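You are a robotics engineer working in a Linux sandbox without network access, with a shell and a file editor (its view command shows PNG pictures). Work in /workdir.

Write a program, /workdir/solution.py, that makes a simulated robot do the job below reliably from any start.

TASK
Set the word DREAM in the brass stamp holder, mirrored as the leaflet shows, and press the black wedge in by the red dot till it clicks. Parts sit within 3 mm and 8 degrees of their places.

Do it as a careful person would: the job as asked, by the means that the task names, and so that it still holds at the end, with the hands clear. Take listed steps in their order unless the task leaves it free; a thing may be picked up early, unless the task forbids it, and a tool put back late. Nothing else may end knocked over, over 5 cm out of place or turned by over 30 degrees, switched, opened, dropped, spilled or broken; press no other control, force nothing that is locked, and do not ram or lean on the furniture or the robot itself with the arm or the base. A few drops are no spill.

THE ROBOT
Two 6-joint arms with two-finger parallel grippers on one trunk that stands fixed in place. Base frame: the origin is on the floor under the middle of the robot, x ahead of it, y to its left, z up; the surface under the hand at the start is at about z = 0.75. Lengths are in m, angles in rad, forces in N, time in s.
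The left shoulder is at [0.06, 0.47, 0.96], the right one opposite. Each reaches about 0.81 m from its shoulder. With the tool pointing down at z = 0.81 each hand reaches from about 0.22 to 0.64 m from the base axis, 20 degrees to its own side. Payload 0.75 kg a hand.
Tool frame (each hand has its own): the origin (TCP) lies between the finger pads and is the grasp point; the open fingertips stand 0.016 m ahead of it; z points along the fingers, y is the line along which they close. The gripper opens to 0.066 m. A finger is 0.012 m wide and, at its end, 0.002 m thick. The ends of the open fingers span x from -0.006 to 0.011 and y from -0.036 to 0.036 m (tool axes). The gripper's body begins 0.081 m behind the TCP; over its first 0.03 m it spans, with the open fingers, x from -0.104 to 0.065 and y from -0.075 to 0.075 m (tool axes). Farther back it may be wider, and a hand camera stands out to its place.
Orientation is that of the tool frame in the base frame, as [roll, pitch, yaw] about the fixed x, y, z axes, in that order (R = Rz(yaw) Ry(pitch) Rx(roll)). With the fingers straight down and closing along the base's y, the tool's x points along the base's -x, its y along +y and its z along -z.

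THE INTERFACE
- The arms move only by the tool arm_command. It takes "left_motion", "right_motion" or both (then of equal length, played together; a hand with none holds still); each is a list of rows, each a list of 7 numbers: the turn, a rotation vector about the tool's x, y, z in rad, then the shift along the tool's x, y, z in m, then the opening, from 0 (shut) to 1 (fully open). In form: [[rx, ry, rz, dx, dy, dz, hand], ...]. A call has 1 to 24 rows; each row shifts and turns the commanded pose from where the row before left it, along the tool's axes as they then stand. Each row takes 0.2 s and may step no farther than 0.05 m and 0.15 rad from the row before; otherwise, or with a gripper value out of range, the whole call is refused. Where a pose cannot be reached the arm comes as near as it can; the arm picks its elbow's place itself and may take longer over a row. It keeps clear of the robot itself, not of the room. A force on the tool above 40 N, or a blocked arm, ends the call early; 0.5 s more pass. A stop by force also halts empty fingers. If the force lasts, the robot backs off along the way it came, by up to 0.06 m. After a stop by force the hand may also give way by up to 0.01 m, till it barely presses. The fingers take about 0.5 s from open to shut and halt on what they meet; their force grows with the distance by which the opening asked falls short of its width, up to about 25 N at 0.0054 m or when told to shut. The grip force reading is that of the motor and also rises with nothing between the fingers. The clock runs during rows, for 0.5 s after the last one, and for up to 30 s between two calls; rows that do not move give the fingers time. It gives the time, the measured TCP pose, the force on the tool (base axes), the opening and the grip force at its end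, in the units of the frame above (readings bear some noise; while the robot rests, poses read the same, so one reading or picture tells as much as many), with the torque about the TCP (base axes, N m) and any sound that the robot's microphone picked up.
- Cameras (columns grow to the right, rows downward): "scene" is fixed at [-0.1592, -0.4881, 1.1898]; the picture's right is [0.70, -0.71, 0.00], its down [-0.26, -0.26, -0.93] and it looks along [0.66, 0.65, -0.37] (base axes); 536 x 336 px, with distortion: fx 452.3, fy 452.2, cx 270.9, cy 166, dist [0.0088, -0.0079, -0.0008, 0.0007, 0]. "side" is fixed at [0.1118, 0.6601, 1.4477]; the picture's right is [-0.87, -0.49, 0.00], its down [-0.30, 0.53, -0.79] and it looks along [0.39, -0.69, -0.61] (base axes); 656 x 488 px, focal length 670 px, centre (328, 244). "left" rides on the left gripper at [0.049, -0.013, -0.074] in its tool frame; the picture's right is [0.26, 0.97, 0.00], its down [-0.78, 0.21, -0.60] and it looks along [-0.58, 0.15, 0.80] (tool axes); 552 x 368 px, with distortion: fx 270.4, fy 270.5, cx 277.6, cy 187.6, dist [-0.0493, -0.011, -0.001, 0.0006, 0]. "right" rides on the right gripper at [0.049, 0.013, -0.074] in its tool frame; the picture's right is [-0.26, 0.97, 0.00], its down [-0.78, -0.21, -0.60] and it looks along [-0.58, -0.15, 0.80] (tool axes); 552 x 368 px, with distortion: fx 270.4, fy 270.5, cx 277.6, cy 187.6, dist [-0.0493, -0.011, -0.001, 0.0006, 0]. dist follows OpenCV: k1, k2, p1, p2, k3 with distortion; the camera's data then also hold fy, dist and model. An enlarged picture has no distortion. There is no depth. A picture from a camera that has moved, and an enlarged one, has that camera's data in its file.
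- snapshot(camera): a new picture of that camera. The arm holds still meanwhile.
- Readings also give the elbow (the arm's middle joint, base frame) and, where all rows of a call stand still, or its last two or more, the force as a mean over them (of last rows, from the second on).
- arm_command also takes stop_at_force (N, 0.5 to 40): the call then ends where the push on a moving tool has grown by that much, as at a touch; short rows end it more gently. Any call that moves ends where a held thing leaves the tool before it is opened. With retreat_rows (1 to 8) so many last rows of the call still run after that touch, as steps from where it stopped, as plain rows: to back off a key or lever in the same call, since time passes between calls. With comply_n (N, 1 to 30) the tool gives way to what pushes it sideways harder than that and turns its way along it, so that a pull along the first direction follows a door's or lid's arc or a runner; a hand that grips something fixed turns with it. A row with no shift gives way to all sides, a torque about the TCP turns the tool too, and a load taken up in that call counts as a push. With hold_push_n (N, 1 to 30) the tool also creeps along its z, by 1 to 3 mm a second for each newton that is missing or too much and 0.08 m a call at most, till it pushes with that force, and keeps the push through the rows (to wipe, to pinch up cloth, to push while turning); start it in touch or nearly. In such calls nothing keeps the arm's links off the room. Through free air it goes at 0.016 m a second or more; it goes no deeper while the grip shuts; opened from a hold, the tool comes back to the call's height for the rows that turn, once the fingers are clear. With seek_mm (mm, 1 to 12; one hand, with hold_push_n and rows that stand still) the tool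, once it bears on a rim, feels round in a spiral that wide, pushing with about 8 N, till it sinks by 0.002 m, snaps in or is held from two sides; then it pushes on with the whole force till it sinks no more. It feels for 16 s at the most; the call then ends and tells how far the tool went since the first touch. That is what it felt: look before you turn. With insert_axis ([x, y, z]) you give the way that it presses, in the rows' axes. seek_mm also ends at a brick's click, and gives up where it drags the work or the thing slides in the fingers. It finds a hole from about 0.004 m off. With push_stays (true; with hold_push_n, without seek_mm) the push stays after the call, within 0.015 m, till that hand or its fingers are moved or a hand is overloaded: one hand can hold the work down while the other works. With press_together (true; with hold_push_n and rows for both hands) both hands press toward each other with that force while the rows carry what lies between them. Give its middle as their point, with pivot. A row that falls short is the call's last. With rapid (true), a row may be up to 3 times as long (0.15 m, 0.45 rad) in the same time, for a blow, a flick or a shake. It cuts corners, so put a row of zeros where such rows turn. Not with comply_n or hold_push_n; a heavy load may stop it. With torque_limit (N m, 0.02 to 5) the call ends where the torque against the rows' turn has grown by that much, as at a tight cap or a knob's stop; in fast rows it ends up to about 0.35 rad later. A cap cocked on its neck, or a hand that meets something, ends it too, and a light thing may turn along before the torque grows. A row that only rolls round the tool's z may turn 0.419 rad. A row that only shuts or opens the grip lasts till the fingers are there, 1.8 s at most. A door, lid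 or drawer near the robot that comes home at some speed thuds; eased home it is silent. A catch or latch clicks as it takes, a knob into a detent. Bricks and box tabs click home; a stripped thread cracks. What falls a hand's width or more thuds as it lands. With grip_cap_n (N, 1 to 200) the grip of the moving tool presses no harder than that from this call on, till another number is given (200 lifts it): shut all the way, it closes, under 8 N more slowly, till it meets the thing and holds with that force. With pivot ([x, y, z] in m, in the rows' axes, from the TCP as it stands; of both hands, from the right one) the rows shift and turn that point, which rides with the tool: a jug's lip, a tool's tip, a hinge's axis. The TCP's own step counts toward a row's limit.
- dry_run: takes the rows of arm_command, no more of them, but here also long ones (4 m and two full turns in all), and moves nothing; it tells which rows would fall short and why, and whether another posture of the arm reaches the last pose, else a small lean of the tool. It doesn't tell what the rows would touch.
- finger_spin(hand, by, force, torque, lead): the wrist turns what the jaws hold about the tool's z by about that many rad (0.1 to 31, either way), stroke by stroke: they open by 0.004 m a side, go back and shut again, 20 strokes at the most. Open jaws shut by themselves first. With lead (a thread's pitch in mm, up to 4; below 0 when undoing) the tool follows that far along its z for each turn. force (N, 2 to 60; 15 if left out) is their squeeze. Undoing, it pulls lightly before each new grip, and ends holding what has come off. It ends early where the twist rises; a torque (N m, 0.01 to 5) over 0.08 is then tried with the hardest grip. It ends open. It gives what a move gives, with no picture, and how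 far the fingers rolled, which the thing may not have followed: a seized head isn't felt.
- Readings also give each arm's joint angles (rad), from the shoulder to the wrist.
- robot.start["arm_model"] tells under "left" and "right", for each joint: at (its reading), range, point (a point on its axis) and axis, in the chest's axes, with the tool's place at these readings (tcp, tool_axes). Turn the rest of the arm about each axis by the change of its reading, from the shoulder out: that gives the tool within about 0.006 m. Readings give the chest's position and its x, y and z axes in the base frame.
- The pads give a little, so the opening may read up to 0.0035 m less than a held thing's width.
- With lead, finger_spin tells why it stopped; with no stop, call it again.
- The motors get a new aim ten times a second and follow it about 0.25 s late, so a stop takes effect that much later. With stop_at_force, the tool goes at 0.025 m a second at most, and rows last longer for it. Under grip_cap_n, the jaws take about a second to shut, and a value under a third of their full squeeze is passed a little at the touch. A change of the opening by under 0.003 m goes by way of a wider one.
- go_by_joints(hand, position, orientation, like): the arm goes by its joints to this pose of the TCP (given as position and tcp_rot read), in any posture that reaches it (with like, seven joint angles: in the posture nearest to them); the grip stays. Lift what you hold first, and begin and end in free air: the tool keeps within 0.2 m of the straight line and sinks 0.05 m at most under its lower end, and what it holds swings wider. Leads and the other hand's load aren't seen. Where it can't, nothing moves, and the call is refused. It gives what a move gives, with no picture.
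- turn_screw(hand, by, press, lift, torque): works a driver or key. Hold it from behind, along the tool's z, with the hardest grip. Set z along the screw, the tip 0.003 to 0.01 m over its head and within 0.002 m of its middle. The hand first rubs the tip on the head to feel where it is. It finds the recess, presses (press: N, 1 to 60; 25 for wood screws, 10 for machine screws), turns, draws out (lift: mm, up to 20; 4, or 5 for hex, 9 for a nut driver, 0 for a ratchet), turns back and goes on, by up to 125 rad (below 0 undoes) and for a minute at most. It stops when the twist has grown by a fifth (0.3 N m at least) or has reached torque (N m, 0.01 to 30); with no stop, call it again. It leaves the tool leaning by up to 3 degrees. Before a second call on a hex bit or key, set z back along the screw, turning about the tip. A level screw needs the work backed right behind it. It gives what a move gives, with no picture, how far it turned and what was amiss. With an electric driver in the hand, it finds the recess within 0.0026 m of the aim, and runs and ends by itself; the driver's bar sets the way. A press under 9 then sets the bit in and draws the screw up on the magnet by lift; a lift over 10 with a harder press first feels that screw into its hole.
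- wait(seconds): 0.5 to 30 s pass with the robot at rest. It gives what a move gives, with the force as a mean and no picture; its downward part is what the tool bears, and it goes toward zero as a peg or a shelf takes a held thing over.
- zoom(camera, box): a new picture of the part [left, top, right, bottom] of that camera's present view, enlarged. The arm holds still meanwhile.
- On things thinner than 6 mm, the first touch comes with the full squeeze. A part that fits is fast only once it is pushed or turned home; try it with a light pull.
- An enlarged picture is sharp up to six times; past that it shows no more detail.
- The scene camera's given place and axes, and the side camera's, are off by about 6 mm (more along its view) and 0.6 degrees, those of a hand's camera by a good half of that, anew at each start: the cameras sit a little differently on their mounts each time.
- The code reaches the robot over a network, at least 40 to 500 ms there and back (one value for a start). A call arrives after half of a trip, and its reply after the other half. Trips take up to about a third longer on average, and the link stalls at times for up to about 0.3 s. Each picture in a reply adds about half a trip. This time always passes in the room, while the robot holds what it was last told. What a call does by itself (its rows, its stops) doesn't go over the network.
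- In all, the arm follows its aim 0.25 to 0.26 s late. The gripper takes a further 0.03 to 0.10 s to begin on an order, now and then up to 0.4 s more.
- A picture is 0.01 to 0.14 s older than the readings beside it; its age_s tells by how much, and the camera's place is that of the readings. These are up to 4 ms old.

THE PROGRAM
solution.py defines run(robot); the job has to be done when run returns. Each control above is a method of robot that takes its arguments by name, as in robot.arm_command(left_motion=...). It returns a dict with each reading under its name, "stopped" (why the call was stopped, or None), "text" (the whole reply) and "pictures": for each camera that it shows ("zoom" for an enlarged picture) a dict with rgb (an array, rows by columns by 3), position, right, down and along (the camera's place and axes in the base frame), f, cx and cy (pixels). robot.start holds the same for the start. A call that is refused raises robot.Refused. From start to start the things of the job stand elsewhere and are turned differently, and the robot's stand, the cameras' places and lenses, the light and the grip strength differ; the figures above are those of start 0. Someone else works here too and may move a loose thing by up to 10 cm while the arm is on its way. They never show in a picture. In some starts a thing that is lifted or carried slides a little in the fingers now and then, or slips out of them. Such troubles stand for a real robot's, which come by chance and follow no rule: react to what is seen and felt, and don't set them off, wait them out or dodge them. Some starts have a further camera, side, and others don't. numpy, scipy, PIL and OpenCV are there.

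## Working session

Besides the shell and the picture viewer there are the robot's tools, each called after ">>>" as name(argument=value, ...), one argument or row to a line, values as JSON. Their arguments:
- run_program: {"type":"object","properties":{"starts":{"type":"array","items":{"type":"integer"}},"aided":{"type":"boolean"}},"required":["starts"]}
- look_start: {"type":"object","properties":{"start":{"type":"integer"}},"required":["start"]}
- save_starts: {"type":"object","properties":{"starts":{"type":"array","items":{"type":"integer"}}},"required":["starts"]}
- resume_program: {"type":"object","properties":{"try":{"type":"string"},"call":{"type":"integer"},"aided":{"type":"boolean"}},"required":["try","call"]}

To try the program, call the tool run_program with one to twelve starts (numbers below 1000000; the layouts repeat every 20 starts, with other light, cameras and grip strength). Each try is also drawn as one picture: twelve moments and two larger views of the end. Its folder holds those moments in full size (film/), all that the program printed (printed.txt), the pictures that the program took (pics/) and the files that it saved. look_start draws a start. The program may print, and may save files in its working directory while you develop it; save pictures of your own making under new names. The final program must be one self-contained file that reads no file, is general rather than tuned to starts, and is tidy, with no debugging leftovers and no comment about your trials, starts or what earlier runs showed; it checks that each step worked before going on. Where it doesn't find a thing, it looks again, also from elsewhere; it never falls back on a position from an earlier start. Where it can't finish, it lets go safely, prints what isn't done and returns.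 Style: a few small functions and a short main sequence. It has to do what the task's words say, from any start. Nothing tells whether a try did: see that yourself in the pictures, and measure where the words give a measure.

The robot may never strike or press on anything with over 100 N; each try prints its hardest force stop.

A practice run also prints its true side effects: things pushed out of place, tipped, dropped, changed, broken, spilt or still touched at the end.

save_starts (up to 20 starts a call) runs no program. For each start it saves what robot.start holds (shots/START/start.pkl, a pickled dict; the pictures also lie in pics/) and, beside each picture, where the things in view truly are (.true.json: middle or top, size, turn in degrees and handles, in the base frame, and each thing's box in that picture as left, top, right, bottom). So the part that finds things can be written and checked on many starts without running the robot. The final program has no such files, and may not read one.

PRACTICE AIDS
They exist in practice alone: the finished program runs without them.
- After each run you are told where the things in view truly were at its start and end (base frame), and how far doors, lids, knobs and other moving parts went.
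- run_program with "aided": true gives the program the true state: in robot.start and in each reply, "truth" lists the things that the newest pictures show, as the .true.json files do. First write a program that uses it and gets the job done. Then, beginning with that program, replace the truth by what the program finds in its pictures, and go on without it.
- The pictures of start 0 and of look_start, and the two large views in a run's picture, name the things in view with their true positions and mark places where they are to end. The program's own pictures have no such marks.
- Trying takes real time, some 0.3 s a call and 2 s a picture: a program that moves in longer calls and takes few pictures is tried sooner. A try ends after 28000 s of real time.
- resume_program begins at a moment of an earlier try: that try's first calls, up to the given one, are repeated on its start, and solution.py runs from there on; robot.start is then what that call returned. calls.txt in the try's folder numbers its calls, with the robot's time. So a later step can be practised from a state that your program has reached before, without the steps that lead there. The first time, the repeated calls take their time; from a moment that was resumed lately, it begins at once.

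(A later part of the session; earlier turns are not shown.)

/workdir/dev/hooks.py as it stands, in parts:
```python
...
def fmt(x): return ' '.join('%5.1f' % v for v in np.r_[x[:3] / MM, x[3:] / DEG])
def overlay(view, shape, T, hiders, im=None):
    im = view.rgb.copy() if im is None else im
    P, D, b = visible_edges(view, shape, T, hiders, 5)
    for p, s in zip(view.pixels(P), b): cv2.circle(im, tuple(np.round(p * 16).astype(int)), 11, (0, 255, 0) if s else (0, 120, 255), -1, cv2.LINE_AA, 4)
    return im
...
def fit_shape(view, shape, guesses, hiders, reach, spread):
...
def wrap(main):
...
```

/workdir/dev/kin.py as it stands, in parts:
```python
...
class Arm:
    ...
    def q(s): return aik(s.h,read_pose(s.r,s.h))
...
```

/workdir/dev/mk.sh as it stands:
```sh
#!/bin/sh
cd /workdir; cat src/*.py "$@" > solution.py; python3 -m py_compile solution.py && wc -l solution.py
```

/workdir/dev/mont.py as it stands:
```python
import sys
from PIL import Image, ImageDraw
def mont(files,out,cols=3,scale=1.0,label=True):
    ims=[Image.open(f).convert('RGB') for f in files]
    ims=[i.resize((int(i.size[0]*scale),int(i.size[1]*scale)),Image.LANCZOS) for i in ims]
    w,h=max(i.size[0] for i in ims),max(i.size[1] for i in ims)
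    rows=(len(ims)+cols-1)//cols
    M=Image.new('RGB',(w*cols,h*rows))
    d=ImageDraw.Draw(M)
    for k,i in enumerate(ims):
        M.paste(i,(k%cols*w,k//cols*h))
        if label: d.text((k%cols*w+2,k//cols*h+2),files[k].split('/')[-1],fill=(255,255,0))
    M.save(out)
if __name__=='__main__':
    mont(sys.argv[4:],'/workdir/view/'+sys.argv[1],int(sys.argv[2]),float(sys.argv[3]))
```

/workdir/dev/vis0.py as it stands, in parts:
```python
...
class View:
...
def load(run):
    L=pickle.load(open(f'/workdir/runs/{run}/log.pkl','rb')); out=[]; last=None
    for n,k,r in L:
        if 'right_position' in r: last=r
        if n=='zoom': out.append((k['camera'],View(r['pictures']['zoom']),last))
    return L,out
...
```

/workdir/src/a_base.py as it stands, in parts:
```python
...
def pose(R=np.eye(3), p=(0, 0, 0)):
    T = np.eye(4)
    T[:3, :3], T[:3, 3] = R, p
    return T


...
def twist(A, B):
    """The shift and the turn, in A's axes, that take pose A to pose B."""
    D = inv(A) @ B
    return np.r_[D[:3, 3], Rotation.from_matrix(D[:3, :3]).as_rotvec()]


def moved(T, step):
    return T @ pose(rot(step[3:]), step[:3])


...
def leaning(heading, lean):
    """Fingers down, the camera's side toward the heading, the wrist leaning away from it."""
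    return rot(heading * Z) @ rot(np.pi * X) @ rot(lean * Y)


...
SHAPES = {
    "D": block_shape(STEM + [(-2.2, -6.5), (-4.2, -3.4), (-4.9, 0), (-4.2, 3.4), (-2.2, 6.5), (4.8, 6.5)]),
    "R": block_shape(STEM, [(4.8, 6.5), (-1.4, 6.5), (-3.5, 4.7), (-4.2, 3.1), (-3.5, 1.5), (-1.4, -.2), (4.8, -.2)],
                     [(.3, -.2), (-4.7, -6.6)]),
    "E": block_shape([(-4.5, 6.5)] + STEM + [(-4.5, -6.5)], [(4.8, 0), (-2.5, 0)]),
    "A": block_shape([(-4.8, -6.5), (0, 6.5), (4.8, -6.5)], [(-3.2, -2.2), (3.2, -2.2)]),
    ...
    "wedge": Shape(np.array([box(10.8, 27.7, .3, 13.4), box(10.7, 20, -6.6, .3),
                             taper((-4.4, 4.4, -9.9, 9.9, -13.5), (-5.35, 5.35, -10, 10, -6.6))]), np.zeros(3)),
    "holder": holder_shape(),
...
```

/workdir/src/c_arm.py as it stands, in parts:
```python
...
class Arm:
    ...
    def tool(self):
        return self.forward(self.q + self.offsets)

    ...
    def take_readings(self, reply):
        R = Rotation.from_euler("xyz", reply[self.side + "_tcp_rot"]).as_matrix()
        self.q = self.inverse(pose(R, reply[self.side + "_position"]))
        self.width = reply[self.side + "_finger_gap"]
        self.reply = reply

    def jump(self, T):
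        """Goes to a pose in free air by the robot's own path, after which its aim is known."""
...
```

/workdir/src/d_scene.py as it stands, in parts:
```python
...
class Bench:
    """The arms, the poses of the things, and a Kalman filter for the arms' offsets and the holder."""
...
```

```bash
cd /workdir; head -20 runs/009_start0/printed.txt
```

```text
pick D q0.71   0.1  -0.9   0.2  -1.0  -0.0  -0.2
width 0.019
hi 26 q0.79 0.72  -5.2  -0.9  15.5  -0.5  -0.7  -1.3 | F [-4.3, -3.0, 0.5]
lo 31 q0.79 0.65  -7.8   1.2   3.0   0.3   0.3  -0.6 | F [-1.6, -2.0, 0.8]
0 [-8.5 -0.2 15. ] [-9.3 -0.7  4. ] [-7.8 -0.5  2.1] -> [-8.3  1.  -2.8] [-5.3, -3.2, 2.2]
1 [-7.3  1.   9.5] [-8.1  2.4  5.6] [-7.8  0.1  2.7] -> [-11.5   0.7  -3.1] [0.0, -1.1, 2.3]
-1 [-5.2  1.2 11.7] [-5.7 -4.  -0.2] [-9.3 -1.1  5. ] -> [-7.8 -0.8 -6. ] [0.1, -1.1, 0.8]
2 [-7.1  1.9 10.8] [-9.   2.7  6.7] [-8.   0.8  2.1] -> [-9.9  0.1 -3.8] [-2.9, -2.2, 4.0]
-2 [-5.3 -0.3  8.3] [-7.1 -1.8  2.7] [-8.4 -1.6  2.5] -> [-9.6 -1.5 -2.9] [0.8, -0.4, 1.8]
1.5 [-8.3  2.5 13.7] [-6.1  0.4  1. ] [-7.5  0.4  0.6] -> [-9.6  2.6 -1.4] [-1.3, -0.5, 1.3]
-1.5 [-8.5 -1.8 10.1] [-6.6 -2.4  3.3] [-7.4 -1.7  2.6] -> [-7.7 -0.9 -5.4] [0.7, -0.5, 1.3]
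0.5 [-7.8  1.3 12.8] [-7.4 -0.5  1.9] [-8.4  0.2  2.9] -> [-8.6  0.4 -3.3] [-3.2, -0.8, 3.1]
-0.5 [-6.3 -1.5  8. ] [-9.5  0.3  6.1] [-8.1 -0.2  3.8] -> [-7.1 -0.2 -4.7] [1.1, 1.0, 1.8]
3 [-6.2  1.9  8.4] [-10.2   3.8   4.6] [-8.7  1.3  2.7] -> [-8.3  2.5 -1.8] [-5.2, -3.3, 4.1]
-3 [-6.2 -1.4  8.7] [-9.3 -2.4  4. ] [-7.9 -4.5  2.2] -> [-8.9 -2.1 -1.7] [0.5, 0.8, 2.3]
lo 81 q0.79 0.69  -4.2  -1.2   9.9   0.6  -1.1   1.0 | F [2.7, 1.1, -2.2]
-5 83 q0.79 0.66  -2.2  -0.4  -8.5  -1.5   0.9   0.3 | F [-2.0, -2.9, 1.2]
-8 85 q0.79 0.65  -2.2  -0.4  -7.1  -0.2  -1.1   0.7 | F [3.2, 2.7, -2.5]
-13 87 q0.78 0.63  -1.8  -0.2 -12.7  -0.1  -1.2   0.5 | F [-1.2, 0.6, 1.1]
pick wedge q0.44   1.2   2.2  -6.1  -0.7  -1.2  -0.3
```

```bash
cd /workdir/runs/009_start0/dbg; ls | tr '\n' ' '; python3 /workdir/dev/mont.py a.png 3 1 $(ls | awk -F. '$1>=87 && $1<=113')
```

```text
004.jpg 005.jpg 008.jpg 011.jpg 014.jpg 020.jpg 022.jpg 026.jpg 031.jpg 081.jpg 083.jpg 085.jpg 087.jpg 092.jpg 095.jpg 098.jpg 104.jpg 109.jpg 113.jpg 118.jpg 123.jpg 125.jpg 127.jpg 129.jpg 137.jpg 
```

View /workdir/view/a.png

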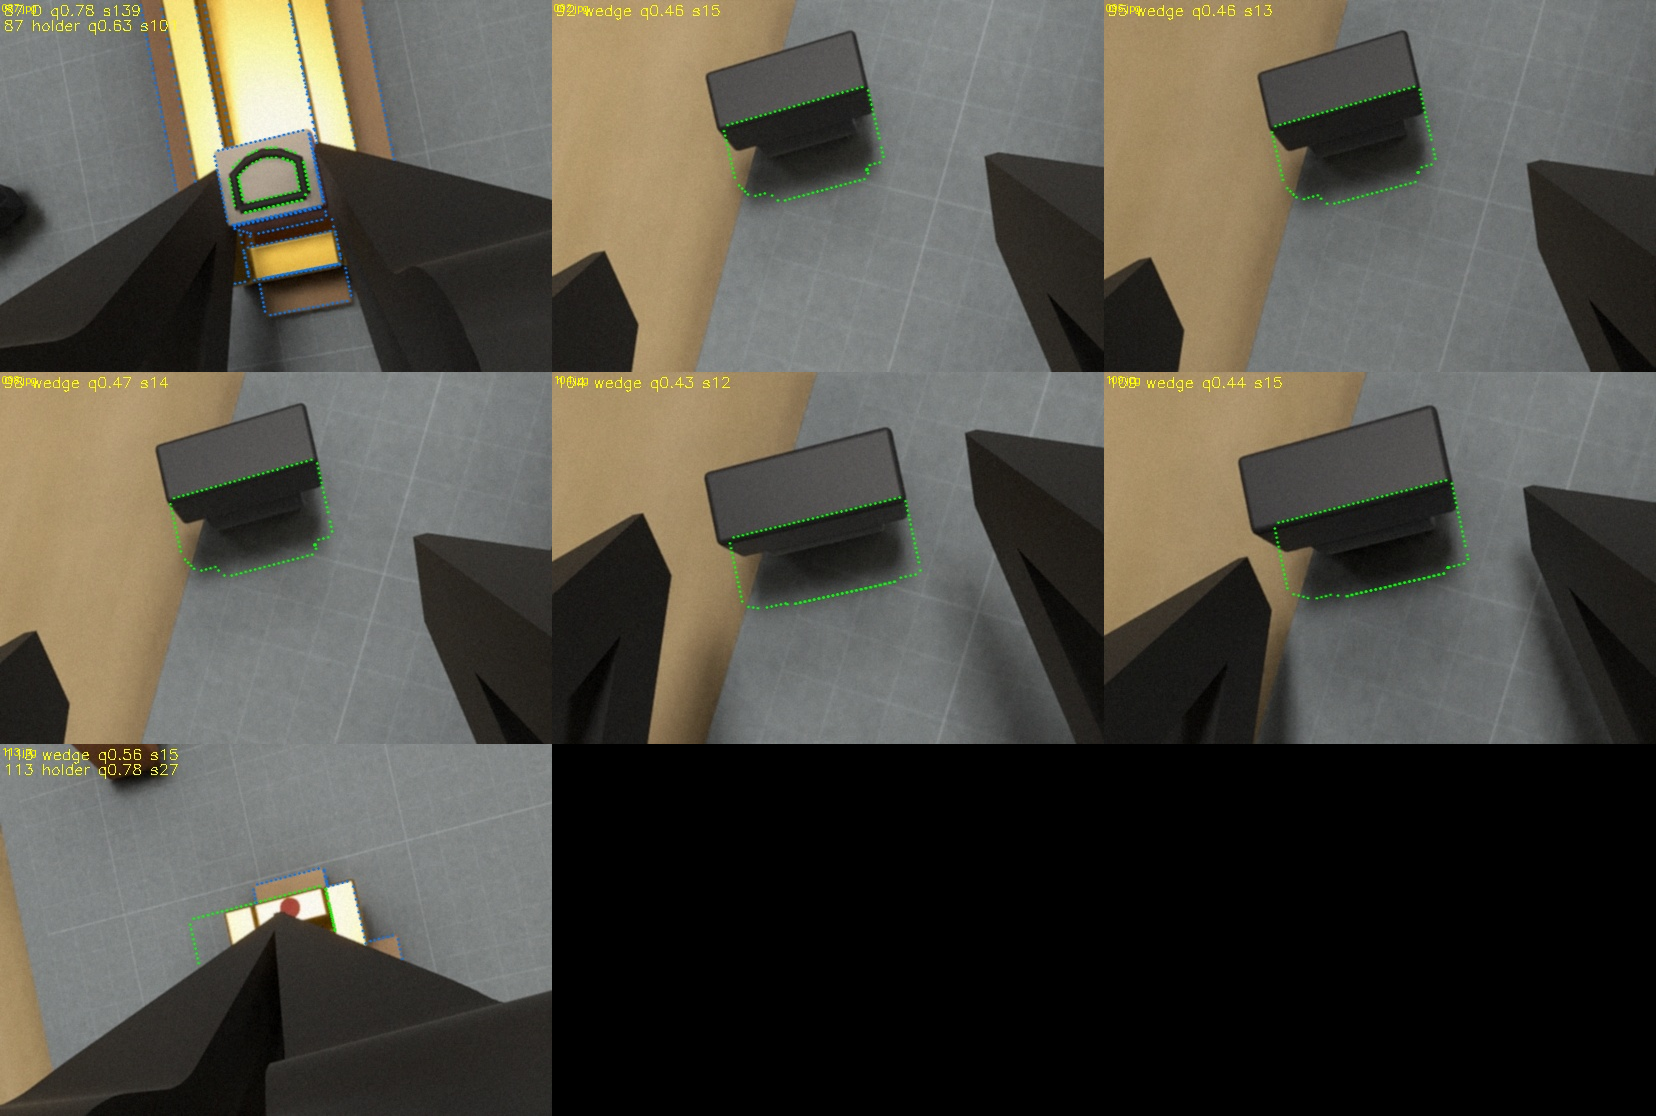

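```bash
cd /workdir; sed -i 's/(-5.35, 5.35, -10, 10, -6.6))\]), np.zeros(3))/(-5.35, 5.35, -10, 10, -6.6))]), np.ones(3))/' src/a_base.py
cat > dev/off.py <<'E'
import glob,pickle,sys
exec(''.join(open(f).read() for f in sorted(glob.glob('/workdir/src/*.py'))))
_fs=fit_shape
exec(open('/workdir/dev/hooks.py').read()); fit_shape=_fs
from vis0 import sheet
def fits(run): return pickle.load(open(f'/workdir/runs/{run}/log.pkl','rb'))['fits']
def refit(f,**k):
    v=View(f['pic'],f['cam']); a=dict(guesses=f['guesses'],hiders=f['hiders'],reach=f['reach'],spread=f['spread']); a.update(k)
    return v,fit_shape(v,SHAPES[f['name']],**a)
E
cd dev; cat > t18.py <<'E'
from off import *
ims=[]
for f in fits('009_start0'):
    if f['name']=='wedge' and f['n']<110:
        v,r=refit(f,reach=.02); print(f['n'],'%.2f %.0f'%(r.quality,r.score),fmt(twist(f['guesses'][0],r.T))); ims.append(overlay(v,SHAPES['wedge'],r.T,f['hiders']))
E
python3 t18.py
cat > exp8.py <<'E'
def main(R):
    B=Bench(R); L,A=B.left,B.right
    T=pose(leaning(np.pi/2,.55),[.4,-.15,.9]); A.jump(T); q0=A.q.copy(); P0=A.tool()
    f=lambda v:' '.join('%3.0f'%x for x in v); out=[]
    def go(tag,rows):
        A.take_readings(R.arm_command(right_motion=rows)); out.append(f'{tag} {f((A.q-q0)*1e3)}')
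    for i in range(24): go('rz',[[0,0,.002,0,0,0,1]])
    for i in range(24): go('dy',[[0,0,0,0,.0004,0,1]])
    for i in range(24):
        A.jump(moved(T,[0,0,0,0,0,.002*i])); out.append(f'gj {f((A.q-q0)*1e3)}')
    for i in range(24): print(' | '.join(out[i::24]))
run=wrap(main)
E
cd ..; dev/mk.sh dev/hooks.py dev/exp8.py
```

```text
92 0.73 63 -17.9  -2.6  -2.3  -1.7  -2.5   1.7
95 0.74 62 -17.9  -2.6  -2.3  -1.1  -2.6   1.5
98 0.72 57 -18.6  -2.9  -3.3  -0.3  -0.5   1.2
104 0.65 61  -9.7  -0.8  -1.4   0.4  -2.1   0.3
109 0.62 52 -11.6   0.4   1.5  -0.1   0.6  -0.2
550 solution.py
```

>>> run_program(
  starts=[0],
  aided=true,
)

```text
start 0: the program ran to its end; ended at 68 s after 73 calls; force stops 0; side effects: none; picture: runs/010_start0/film.png
truly, at the start (base frame, m): pink letter block middle [0.344, 0.025, 0.765], turned -82.0 degrees; yellow letter block middle [0.545, 0.279, 0.765], turned 24.0 degrees; green letter block middle [0.363, 0.096, 0.765], turned -74.0 degrees; blue letter block middle [0.349, -0.106, 0.765], turned -71.0 degrees; purple letter block middle [0.484, -0.105, 0.773], turned -45.0 degrees; locking wedge middle [0.415, -0.032, 0.771], turned -61.0 degrees; orange letter block middle [0.46, 0.115, 0.773], turned -90.0 degrees; red letter block middle [0.545, -0.195, 0.773], turned -90.0 degrees; brass stamp holder middle [0.505, -0.01, 0.77], turned -90.0 degrees; lettering board middle [0.505, -0.01, 0.757], turned -90.0 degrees; teal letter block middle [0.545, 0.175, 0.773], turned 90.0 degrees
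truly, at the end (base frame, m): pink letter block middle [0.344, 0.025, 0.765], turned -82.0 degrees; yellow letter block middle [0.545, 0.279, 0.765], turned 24.0 degrees; green letter block middle [0.363, 0.096, 0.765], turned -74.0 degrees; blue letter block middle [0.349, -0.106, 0.765], turned -71.0 degrees; purple letter block middle [0.484, -0.105, 0.773], turned -45.0 degrees; locking wedge middle [0.415, -0.032, 0.771], turned -61.0 degrees; red letter block middle [0.545, -0.195, 0.773], turned -90.0 degrees; brass stamp holder middle [0.505, -0.01, 0.77], turned -90.0 degrees; lettering board middle [0.505, -0.01, 0.757], turned -90.0 degrees; orange letter block middle [0.46, 0.115, 0.773], turned -90.0 degrees; teal letter block middle [0.545, 0.175, 0.773], turned 90.0 degrees; stamp leaflet middle [0.753, 0.039, 0.883], turned -87.0 degrees
rz  -0   2   1   3  -0   2 | dy  -3   7   2   5   7  45 | gj -12  26  -6   5  10  16
rz  -1   2   2   9  -1   3 | dy  -3   7   2   5   7  46 | gj -10  25  -3   5   4  12
rz  -2   3   1   9   1   3 | dy  -4   7   2   4   7  46 | gj -10  24  -2   5   4  12
rz  -1   2   3  10  -1   4 | dy  -4   7   2   4   7  49 | gj -10  24  -2   5   4  12
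rz  -1   3   1   7   0   6 | dy  -4   7   2   5   8  49 | gj -10  24  -2   5   4  12
rz  -2   3   3  10  -2   3 | dy  -4   7   2   5   8  49 | gj -10  24  -1   5   7  13
rz  -2   3   3  10  -2   7 | dy  -4   8   1   5   8  49 | gj -10  24  -1   5   7  13
rz  -2   3   4   7  -3  14 | dy  -5  11  -0   3   9  50 | gj -10  23  -1   5   7  13
rz  -2   3   4   8  -3  14 | dy  -6  11  -1   6  10  45 | gj -10  23  -1   5   7  14
rz  -2   4   3  10   5  14 | dy  -6  12  -2   6  10  46 | gj -10  23  -1   5   7  22
rz  -1   4   4  10   3  16 | dy  -7  13  -4   4  12  49 | gj -10  22  -1   4   7  22
rz  -2   4   4  10   3  15 | dy  -8  14  -5   3  13  49 | gj  -9  22  -1   4   7  23
rz  -2   5   5   4   3  33 | dy  -7  13  -4   3  11  50 | gj  -9  22  -1   4   7  23
rz  -2   5   5   4   3  33 | dy  -8  16  -8   5  13  47 | gj  -9  22  -1   4   8  33
rz  -2   5   4   3   3  34 | dy  -8  18 -11   2  16  49 | gj  -9  21  -1   4   8  33
rz  -2   5   4   4   3  33 | dy  -9  17  -9   5  13  47 | gj  -9  21   1   7   7  29
rz  -2   5   4   4   3  33 | dy -10  20 -11   3  14  49 | gj  -9  21   1   7   7  30
rz  -3   6   3   4   5  32 | dy -10  22 -16   4  14  49 | gj  -9  21  -0   7   8  37
rz  -2   6   3   4   4  34 | dy -11  22 -17   4  15  49 | gj  -9  21  -0   7   9  37
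rz  -3   6   5  13  -2  34 | dy -11  23 -19   3  16  47 | gj  -9  20   2   7   6  38
rz  -3   6   5   7   3  41 | dy -12  24 -20   3  18  46 | gj  -9  20   2   7   6  38
rz  -3   6   5   7   3  41 | dy -12  24 -21   3  18  47 | gj  -9  20   0   5   8  45
rz  -3   6   5   7   3  41 | dy -14  25 -25   2  21  48 | gj  -9  20   0   5   8  46
rz  -3   7   4   5   6  43 | dy -14  26 -25   1  22  48 | gj  -9  20   0   5   8  46
calls 73 cpu 1
```

```bash
cd /workdir; head -4 runs/010_start0/printed.txt
```

```text
rz  -0   2   1   3  -0   2 | dy  -3   7   2   5   7  45 | gj -12  26  -6   5  10  16
rz  -1   2   2   9  -1   3 | dy  -3   7   2   5   7  46 | gj -10  25  -3   5   4  12
rz  -2   3   1   9   1   3 | dy  -4   7   2   4   7  46 | gj -10  24  -2   5   4  12
rz  -1   2   3  10  -1   4 | dy  -4   7   2   4   7  49 | gj -10  24  -2   5   4  12
```

```bash
cd /workdir && ls . src dev && cat dev/mk.sh && cat src/a_base.py src/b_vision.py
```

```text
.:
__pycache__
dev
pics
runs
shots
solution.py
src
start0
view

dev:
an1.py
exp2.py
exp3.py
exp4.py
exp5.py
exp6.py
exp7.py
exp8.py
expc.py
hooks.py
items_b.pkl
items_h.pkl
kin.py
mk.sh
mont.py
off.py
t1.py
t10.py
t11.py
t12.py
t13.py
t14.py
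t15.py
t16.py
t17.py
t18.py
t2.py
t3.py
t4.py
t5.py
t6.py
t7.py
t8.py
t9.py
truth.py
vis0.py

src:
a_base.py
b_vision.py
c_arm.py
d_scene.py
#!/bin/sh
cd /workdir; cat src/*.py "$@" > solution.py; python3 -m py_compile solution.py && wc -l solution.py
"""Sets the word DREAM in the brass stamp holder and locks it with the wedge.

Things are found by fitting their edges in the hand cameras' pictures. The same fits tell how far
the arms truly are from their readings. Poses are 4 x 4 matrices in the base frame.
"""
from collections import namedtuple
from itertools import product

import cv2
import numpy as np
from numpy.linalg import inv, norm
from scipy.spatial.transform import Rotation

MM, DEG = 1e-3, np.pi / 180
X, Y, Z = np.eye(3)


class Failed(Exception):
    """A step did not work."""


# ---------------------------------------------------------------- poses

def rot(vector):
    return cv2.Rodrigues(np.array(vector, float))[0]


def pose(R=np.eye(3), p=(0, 0, 0)):
    T = np.eye(4)
    T[:3, :3], T[:3, 3] = R, p
    return T


def apply(T, points):
    return points @ T[:3, :3].T + T[:3, 3]


def twist(A, B):
    """The shift and the turn, in A's axes, that take pose A to pose B."""
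    D = inv(A) @ B
    return np.r_[D[:3, 3], Rotation.from_matrix(D[:3, :3]).as_rotvec()]


def moved(T, step):
    return T @ pose(rot(step[3:]), step[:3])


def raised(T, height):
    return pose(p=height * Z) @ T


def leaning(heading, lean):
    """Fingers down, the camera's side toward the heading, the wrist leaning away from it."""
    return rot(heading * Z) @ rot(np.pi * X) @ rot(lean * Y)


# ---------------------------------------------------------------- shapes
# A shape is a set of six-sided solids, given in mm. An edge shows between solids of different
# tone and between the faces of one solid; tone 0 is black and shows only its outline.

Shape = namedtuple("Shape", "solids tones")
CUBE = np.array(list(product((-1., 1.), repeat=3)))
EDGES = np.array([(a, b) for a in range(8) for b in range(a) if a ^ b in (1, 2, 4)])
FACES = np.array([(0, 1, 3, 2), (4, 6, 7, 5), (0, 4, 5, 1), (2, 3, 7, 6), (0, 2, 6, 4), (1, 5, 7, 3)])


def taper(low, high):
    """The solid between two level rectangles, each given as (x0, x1, y0, y1, z)."""
    return MM * np.array([(r[i], r[2 + j], r[4]) for i, j, r in product((0, 1), (0, 1), (low, high))])


def box(x, y, z0, z1, at=(0, 0), yaw=0):
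    solid = taper(*[(-x / 2, x / 2, -y / 2, y / 2, z) for z in (z0, z1)])
    return solid @ rot(yaw * Z).T + MM * np.r_[at, 0]


def block_shape(*strokes):
    solids = [box(15.4, 19.3, -14.6, 12.5), box(15, 19, 12.5, 14), box(10, .2, 5.5, 6.7, (0, -9.9))]
    for line in map(np.array, strokes):
        for a, b in zip(line, line[1:]):
            solids.append(box(norm(b - a), 1.8, 14, 14.6, (a + b) / 2, np.arctan2(*(b - a)[::-1])))
    return Shape(np.array(solids), np.r_[1, 2, 3, np.zeros(len(solids) - 3)])


def holder_shape():
    """The origin is the middle of the rim; the red dot is at -x. Wooden stops stand around it."""
    solids = [box(111.3, 38.1, -24, -12)]
    for side in (-1, 1):
        solids += [box(111.3, 8.2, -12, 0, (0, side * 14.95)), box(7.7, 21.7, -12, 0, (side * 51.8, 0)),
                   box(80, 10, -24, -18.2, (0, side * 25)), box(10, 23.8, -24, -18.2, (side * 61.6, 0))]
    return Shape(np.array(solids), np.arange(1., 10))


def finger_shape(gap):
    """Both fingers in the tool frame, for a gap in m."""
    g = gap / MM / 2
    tip, knee = (-2.5, 7.5, g, g + 1.6, 16), (-18.5, 18, g + 4.3, g + 22, -34)
    finger = np.array([taper(knee, tip), taper((-34, 24, g + 6, g + 27, -70), knee)])
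    return Shape(np.concatenate([finger, finger * (1, -1, 1)]), np.zeros(4))


STEM = [(4.8, 6.5), (4.8, -6.5)]
SHAPES = {
    "D": block_shape(STEM + [(-2.2, -6.5), (-4.2, -3.4), (-4.9, 0), (-4.2, 3.4), (-2.2, 6.5), (4.8, 6.5)]),
    "R": block_shape(STEM, [(4.8, 6.5), (-1.4, 6.5), (-3.5, 4.7), (-4.2, 3.1), (-3.5, 1.5), (-1.4, -.2), (4.8, -.2)],
                     [(.3, -.2), (-4.7, -6.6)]),
    "E": block_shape([(-4.5, 6.5)] + STEM + [(-4.5, -6.5)], [(4.8, 0), (-2.5, 0)]),
    "A": block_shape([(-4.8, -6.5), (0, 6.5), (4.8, -6.5)], [(-3.2, -2.2), (3.2, -2.2)]),
    "M": block_shape([(-4.8, -6.5), (-4.8, 6.6), (0, -1.7), (4.8, 6.6), (4.8, -6.5)]),
    "P": block_shape(STEM, [(4.8, 6.5), (-2, 6.5), (-4.1, 4.7), (-4.8, 2.8), (-4.1, .9), (-2, -1), (4.8, -1)]),
    "F": block_shape([(-4.5, 6.5)] + STEM, [(4.8, .3), (-2.5, .3)]),
    "K": block_shape(STEM, [(4.8, -.9), (-4.4, 6.6)], [(1.1, 2), (-4.8, -6.5)]),
    "wedge": Shape(np.array([box(10.8, 27.7, .3, 13.4), box(10.7, 20, -6.6, .3),
                             taper((-4.4, 4.4, -9.9, 9.9, -13.5), (-5.35, 5.35, -10, 10, -6.6))]), np.ones(3)),
    "holder": holder_shape(),
}
SIZES = {name: MM * np.array((11, 28, 27) if name == "wedge" else (16, 20, 30)) for name in SHAPES}
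SIZES["holder"] = MM * np.array((112, 39, 48))

# The leaflet's steps: each part and the place of its middle along the holder.
STEPS = {"D": 38.4 * MM, "R": 22 * MM, "E": 5.6 * MM, "A": -10.8 * MM, "M": -27.2 * MM, "wedge": -41.2 * MM}
TABLE, BOARD, RIM = .75, .758, .782
SLOT_DEPTH = 12 * MM


# ---------------------------------------------------------------- edge fitting

class View:
    """An enlarged picture, which has no distortion, and the pose of its camera."""

    def __init__(self, picture, T):
        self.T, self.f = T, picture["f"]
        self.centre = np.array([picture["cx"], picture["cy"]]) - .5
        self.rgb = picture["rgb"]
        self.image = cv2.GaussianBlur(self.rgb.astype(np.float32), (0, 0), .8)
        self.edge_maps = None

    def pixels(self, points):
        local = apply(inv(self.T), points)
        return self.f * local[..., :2] / local[..., 2:] + self.centre

    def rays(self, uv):
        return np.concatenate([(uv - self.centre) / self.f, np.ones_like(uv[..., :1])], -1) @ self.T[:3, :3].T

    def inside(self, uv, margin=3):
        return ((uv > margin) & (uv < np.array(self.rgb.shape[1::-1]) - 1 - margin)).all(-1)

    def colours(self, uv):
        uv = uv.astype(np.float32)
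        return cv2.remap(self.image, uv[..., 0], uv[..., 1], cv2.INTER_LINEAR, borderMode=cv2.BORDER_REPLICATE)

    def normals(self, points, directions):
        uv = self.pixels(points)
        along = self.pixels(points + 1e-4 * directions) - uv
        return uv, along[:, ::-1] * (-1, 1) / norm(along, axis=1)[:, None]


def cast(view, uv, solids):
    """For each pixel the depth, the solid (-1 for none) and the face that it shows."""
    corners = solids[:, FACES]
    middles = corners.mean(2)
    normals = np.cross(corners[:, :, 2] - corners[:, :, 0], corners[:, :, 3] - corners[:, :, 1])
    normals *= np.sign(np.sum(normals * (middles - solids.mean(1)[:, None]), -1))[..., None]
    slope = normals @ view.rays(uv).T
    depth = np.sum(normals * (middles - view.T[:3, 3]), -1)[..., None] / np.where(slope == 0, 1e-30, slope)
    entry = np.where(slope < 0, depth, -np.inf)
    near, far = entry.max(1), np.where(slope >= 0, depth, np.inf).min(1)
    near = np.where((0 < near) & (near < far), near, np.inf)
    first, each = near.argmin(0), np.arange(len(uv))
    return near[first, each], np.where(near[first, each] < np.inf, first, -1), entry[first, :, each].argmax(1)


def visible_edges(view, shape, T, hiders, spacing):
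    """Points on the edges in sight, their directions, and the side on which each is black (or 0)."""
    ends = apply(T, shape.solids)[:, EDGES].reshape(-1, 2, 3)
    counts = np.minimum(norm(np.diff(view.pixels(ends), axis=1)[:, 0], axis=1) // spacing, 60).astype(int)
    start, end = np.repeat(ends, counts, 0).transpose(1, 0, 2)
    directions = (end - start) / norm(end - start, axis=1)[:, None]
    points = start + (end - start) * np.concatenate([np.arange(1, n + 1) / (n + 1) for n in counts])[:, None]
    uv, across = view.normals(points, directions)
    solids = np.concatenate([apply(T, shape.solids), np.reshape(hiders, (-1, 8, 3))])
    tones = np.r_[shape.tones, np.full(len(solids) - len(shape.tones) + 1, np.nan)]
    unhidden = cast(view, uv, solids)[0] > (points - view.T[:3, 3]) @ view.T[:3, 2] - .3 * MM
    (_, a, face_a), (_, b, face_b) = (cast(view, uv + side * across, solids) for side in (-.7, .7))
    shows = (tones[a] != tones[b]) | ((face_a != face_b) & (tones[a] > 0))
    black = np.where(tones[a] == 0, 1, np.where(tones[b] == 0, -1, 0))
    keep = unhidden & shows & view.inside(uv)
    return points[keep], directions[keep], black[keep]


def edge_maps(view):
    """Edge strength at half size for 16 directions: of edges that get brighter that way, and of any."""
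    if view.edge_maps is None:
        root = cv2.GaussianBlur(np.sqrt(cv2.pyrDown(view.image) + 10), (0, 0), .5)
        gx, gy = cv2.Sobel(root, -1, 1, 0) / 8, cv2.Sobel(root, -1, 0, 1) / 8
        maps = []
        for angle in np.arange(16) * np.pi / 8:
            c, s = float(np.cos(angle)), float(np.sin(angle))
            across, along = c * gx + s * gy, c * gy - s * gx
            power = np.maximum((across ** 2 - along ** 2).sum(-1), 0)
            maps.append(power / (power + .15) * (across.sum(-1) >= 0))
        maps += [maps[k] + maps[(k + 8) % 16] for k in range(16)]
        view.edge_maps = np.array([cv2.GaussianBlur(m, (0, 0), 1) for m in maps])
    return view.edge_maps


def slide(view, shape, T, hiders, reach):
    """Shifts the pose across the picture, by up to reach, to where it lies on most edges."""
    points, directions, black = visible_edges(view, shape, T, hiders, 5)
    uv, across = view.normals(points, directions)
    bins = np.round(np.arctan2(across[:, 1], across[:, 0]) * 8 / np.pi).astype(int)
    bins = (bins + 8 * (black < 0)) % 16 + 16 * (black == 0)
    pixel = 2 * (T[:3, 3] - view.T[:3, 3]) @ view.T[:3, 2] / view.f
    r = int(reach / pixel) + 1
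    maps = np.pad(edge_maps(view), ((0, 0), (r, r), (r, r)))
    score = np.zeros((2 * r + 1, 2 * r + 1), np.float32)
    for (x, y), k in zip(np.round(uv / 2).astype(int), bins):
        score += maps[k, y:y + 2 * r + 1, x:x + 2 * r + 1]
    y, x = np.unravel_index(score.argmax(), score.shape)
    return score.max() - .2 * len(uv), pose(p=view.T[:3, :3] @ (x - r, y - r, 0) * pixel) @ T


def edge_peaks(view, uv, across, black, radius):
    """The five strongest edges within radius across each point: their offsets and weights."""
    offsets = np.arange(-radius - 1, radius + 1.1, .5)
    line = uv[:, None] + offsets[:, None] * across[:, None]
    profile = sum(view.colours(line + k * across[:, None, ::-1] * (1, -1)) for k in (-1.5, 0, 1.5)) / 3
    step = (profile[:, 4:] - profile[:, :-4]) / np.sqrt(profile[:, 2:-2].mean(-1, keepdims=True) + 10)
    strength = np.where(black[:, None] * step.sum(-1) < 0, 0, norm(step, axis=-1))
    a, b, c = strength[:, :-2], strength[:, 1:-1], strength[:, 2:]
    height = np.where((b >= a) & (b > c), b, 0)
    place = offsets[3:-3] + .25 * np.clip((a - c) / np.minimum(a - 2 * b + c, -1e-6), -1, 1)
    best = np.argsort(-height, 1)[:, :5]
    height = np.take_along_axis(height, best, 1)
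    weight = height ** 2 / (height ** 2 + 1.5) * np.sqrt(height / (height[:, :1] + 1e-9))
    return np.take_along_axis(place, best, 1), weight


Fit = namedtuple("Fit", "score quality T")


def refine(view, shape, T, hiders, expected, spread):
    """Pulls the pose onto the picture's edges, from many nearby starts at first.

    spread tells, as a twist, how far the pose is thought to lie from the expected one.
    """
    stiffness, random = 1 / np.square(spread), np.random.default_rng(0)
    for radius, starts in (14, 80), (7, 20), (4, 1), (3, 1):
        points, directions, black = visible_edges(view, shape, T, hiders, 4 if starts == 1 else 7)
        if len(points) < 20:
            return Fit(0, 0, T)
        uv, across = view.normals(points, directions)
        places, weights = edge_peaks(view, uv, across, black, radius)
        nudged = [apply(moved(T, 1e-6 * unit) @ inv(T), points) for unit in np.eye(6)]
        J = np.sum((view.pixels(np.array(nudged)) - uv) * across, -1).T / 1e-6
        scatter = inv(J.T @ J / len(J) / (radius / 6) ** 2 + np.diag(stiffness))
        steps, off = random.multivariate_normal(np.zeros(6), scatter, starts), twist(expected, T)
        steps[0] = 0
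        for width in np.geomspace(max(radius / 6, 1.2), 1, 8):
            miss = places - (steps @ J.T)[..., None]
            near = weights * np.exp(-.5 * (miss / width) ** 2)
            gain = .2 / width ** 2 / (near.sum(-1) + .3)
            H = (J.T * (gain * near.sum(-1))[:, None]) @ J + np.diag(stiffness)
            pull = (gain * (near * miss).sum(-1)) @ J - stiffness * (steps + off)
            steps = steps + 1.3 * np.linalg.solve(H, pull[..., None])[..., 0]
        best = np.argmax(near.max(-1).sum(1) - (steps + off) ** 2 @ stiffness)
        T, matched = moved(T, steps[best]), near[best].max(-1)
    return Fit(np.sum(matched - .35), matched.mean(), T)


def fit_shape(view, shape, guesses, hiders, reach, spread):
    """The best fit that starts from one of the guessed poses."""
    slid = sorted((slide(view, shape, T, hiders, reach) for T in guesses), key=lambda s: -s[0])
    return max((refine(view, shape, T, hiders, T, spread) for _, T in slid[:6]), key=lambda fit: fit.score)
```

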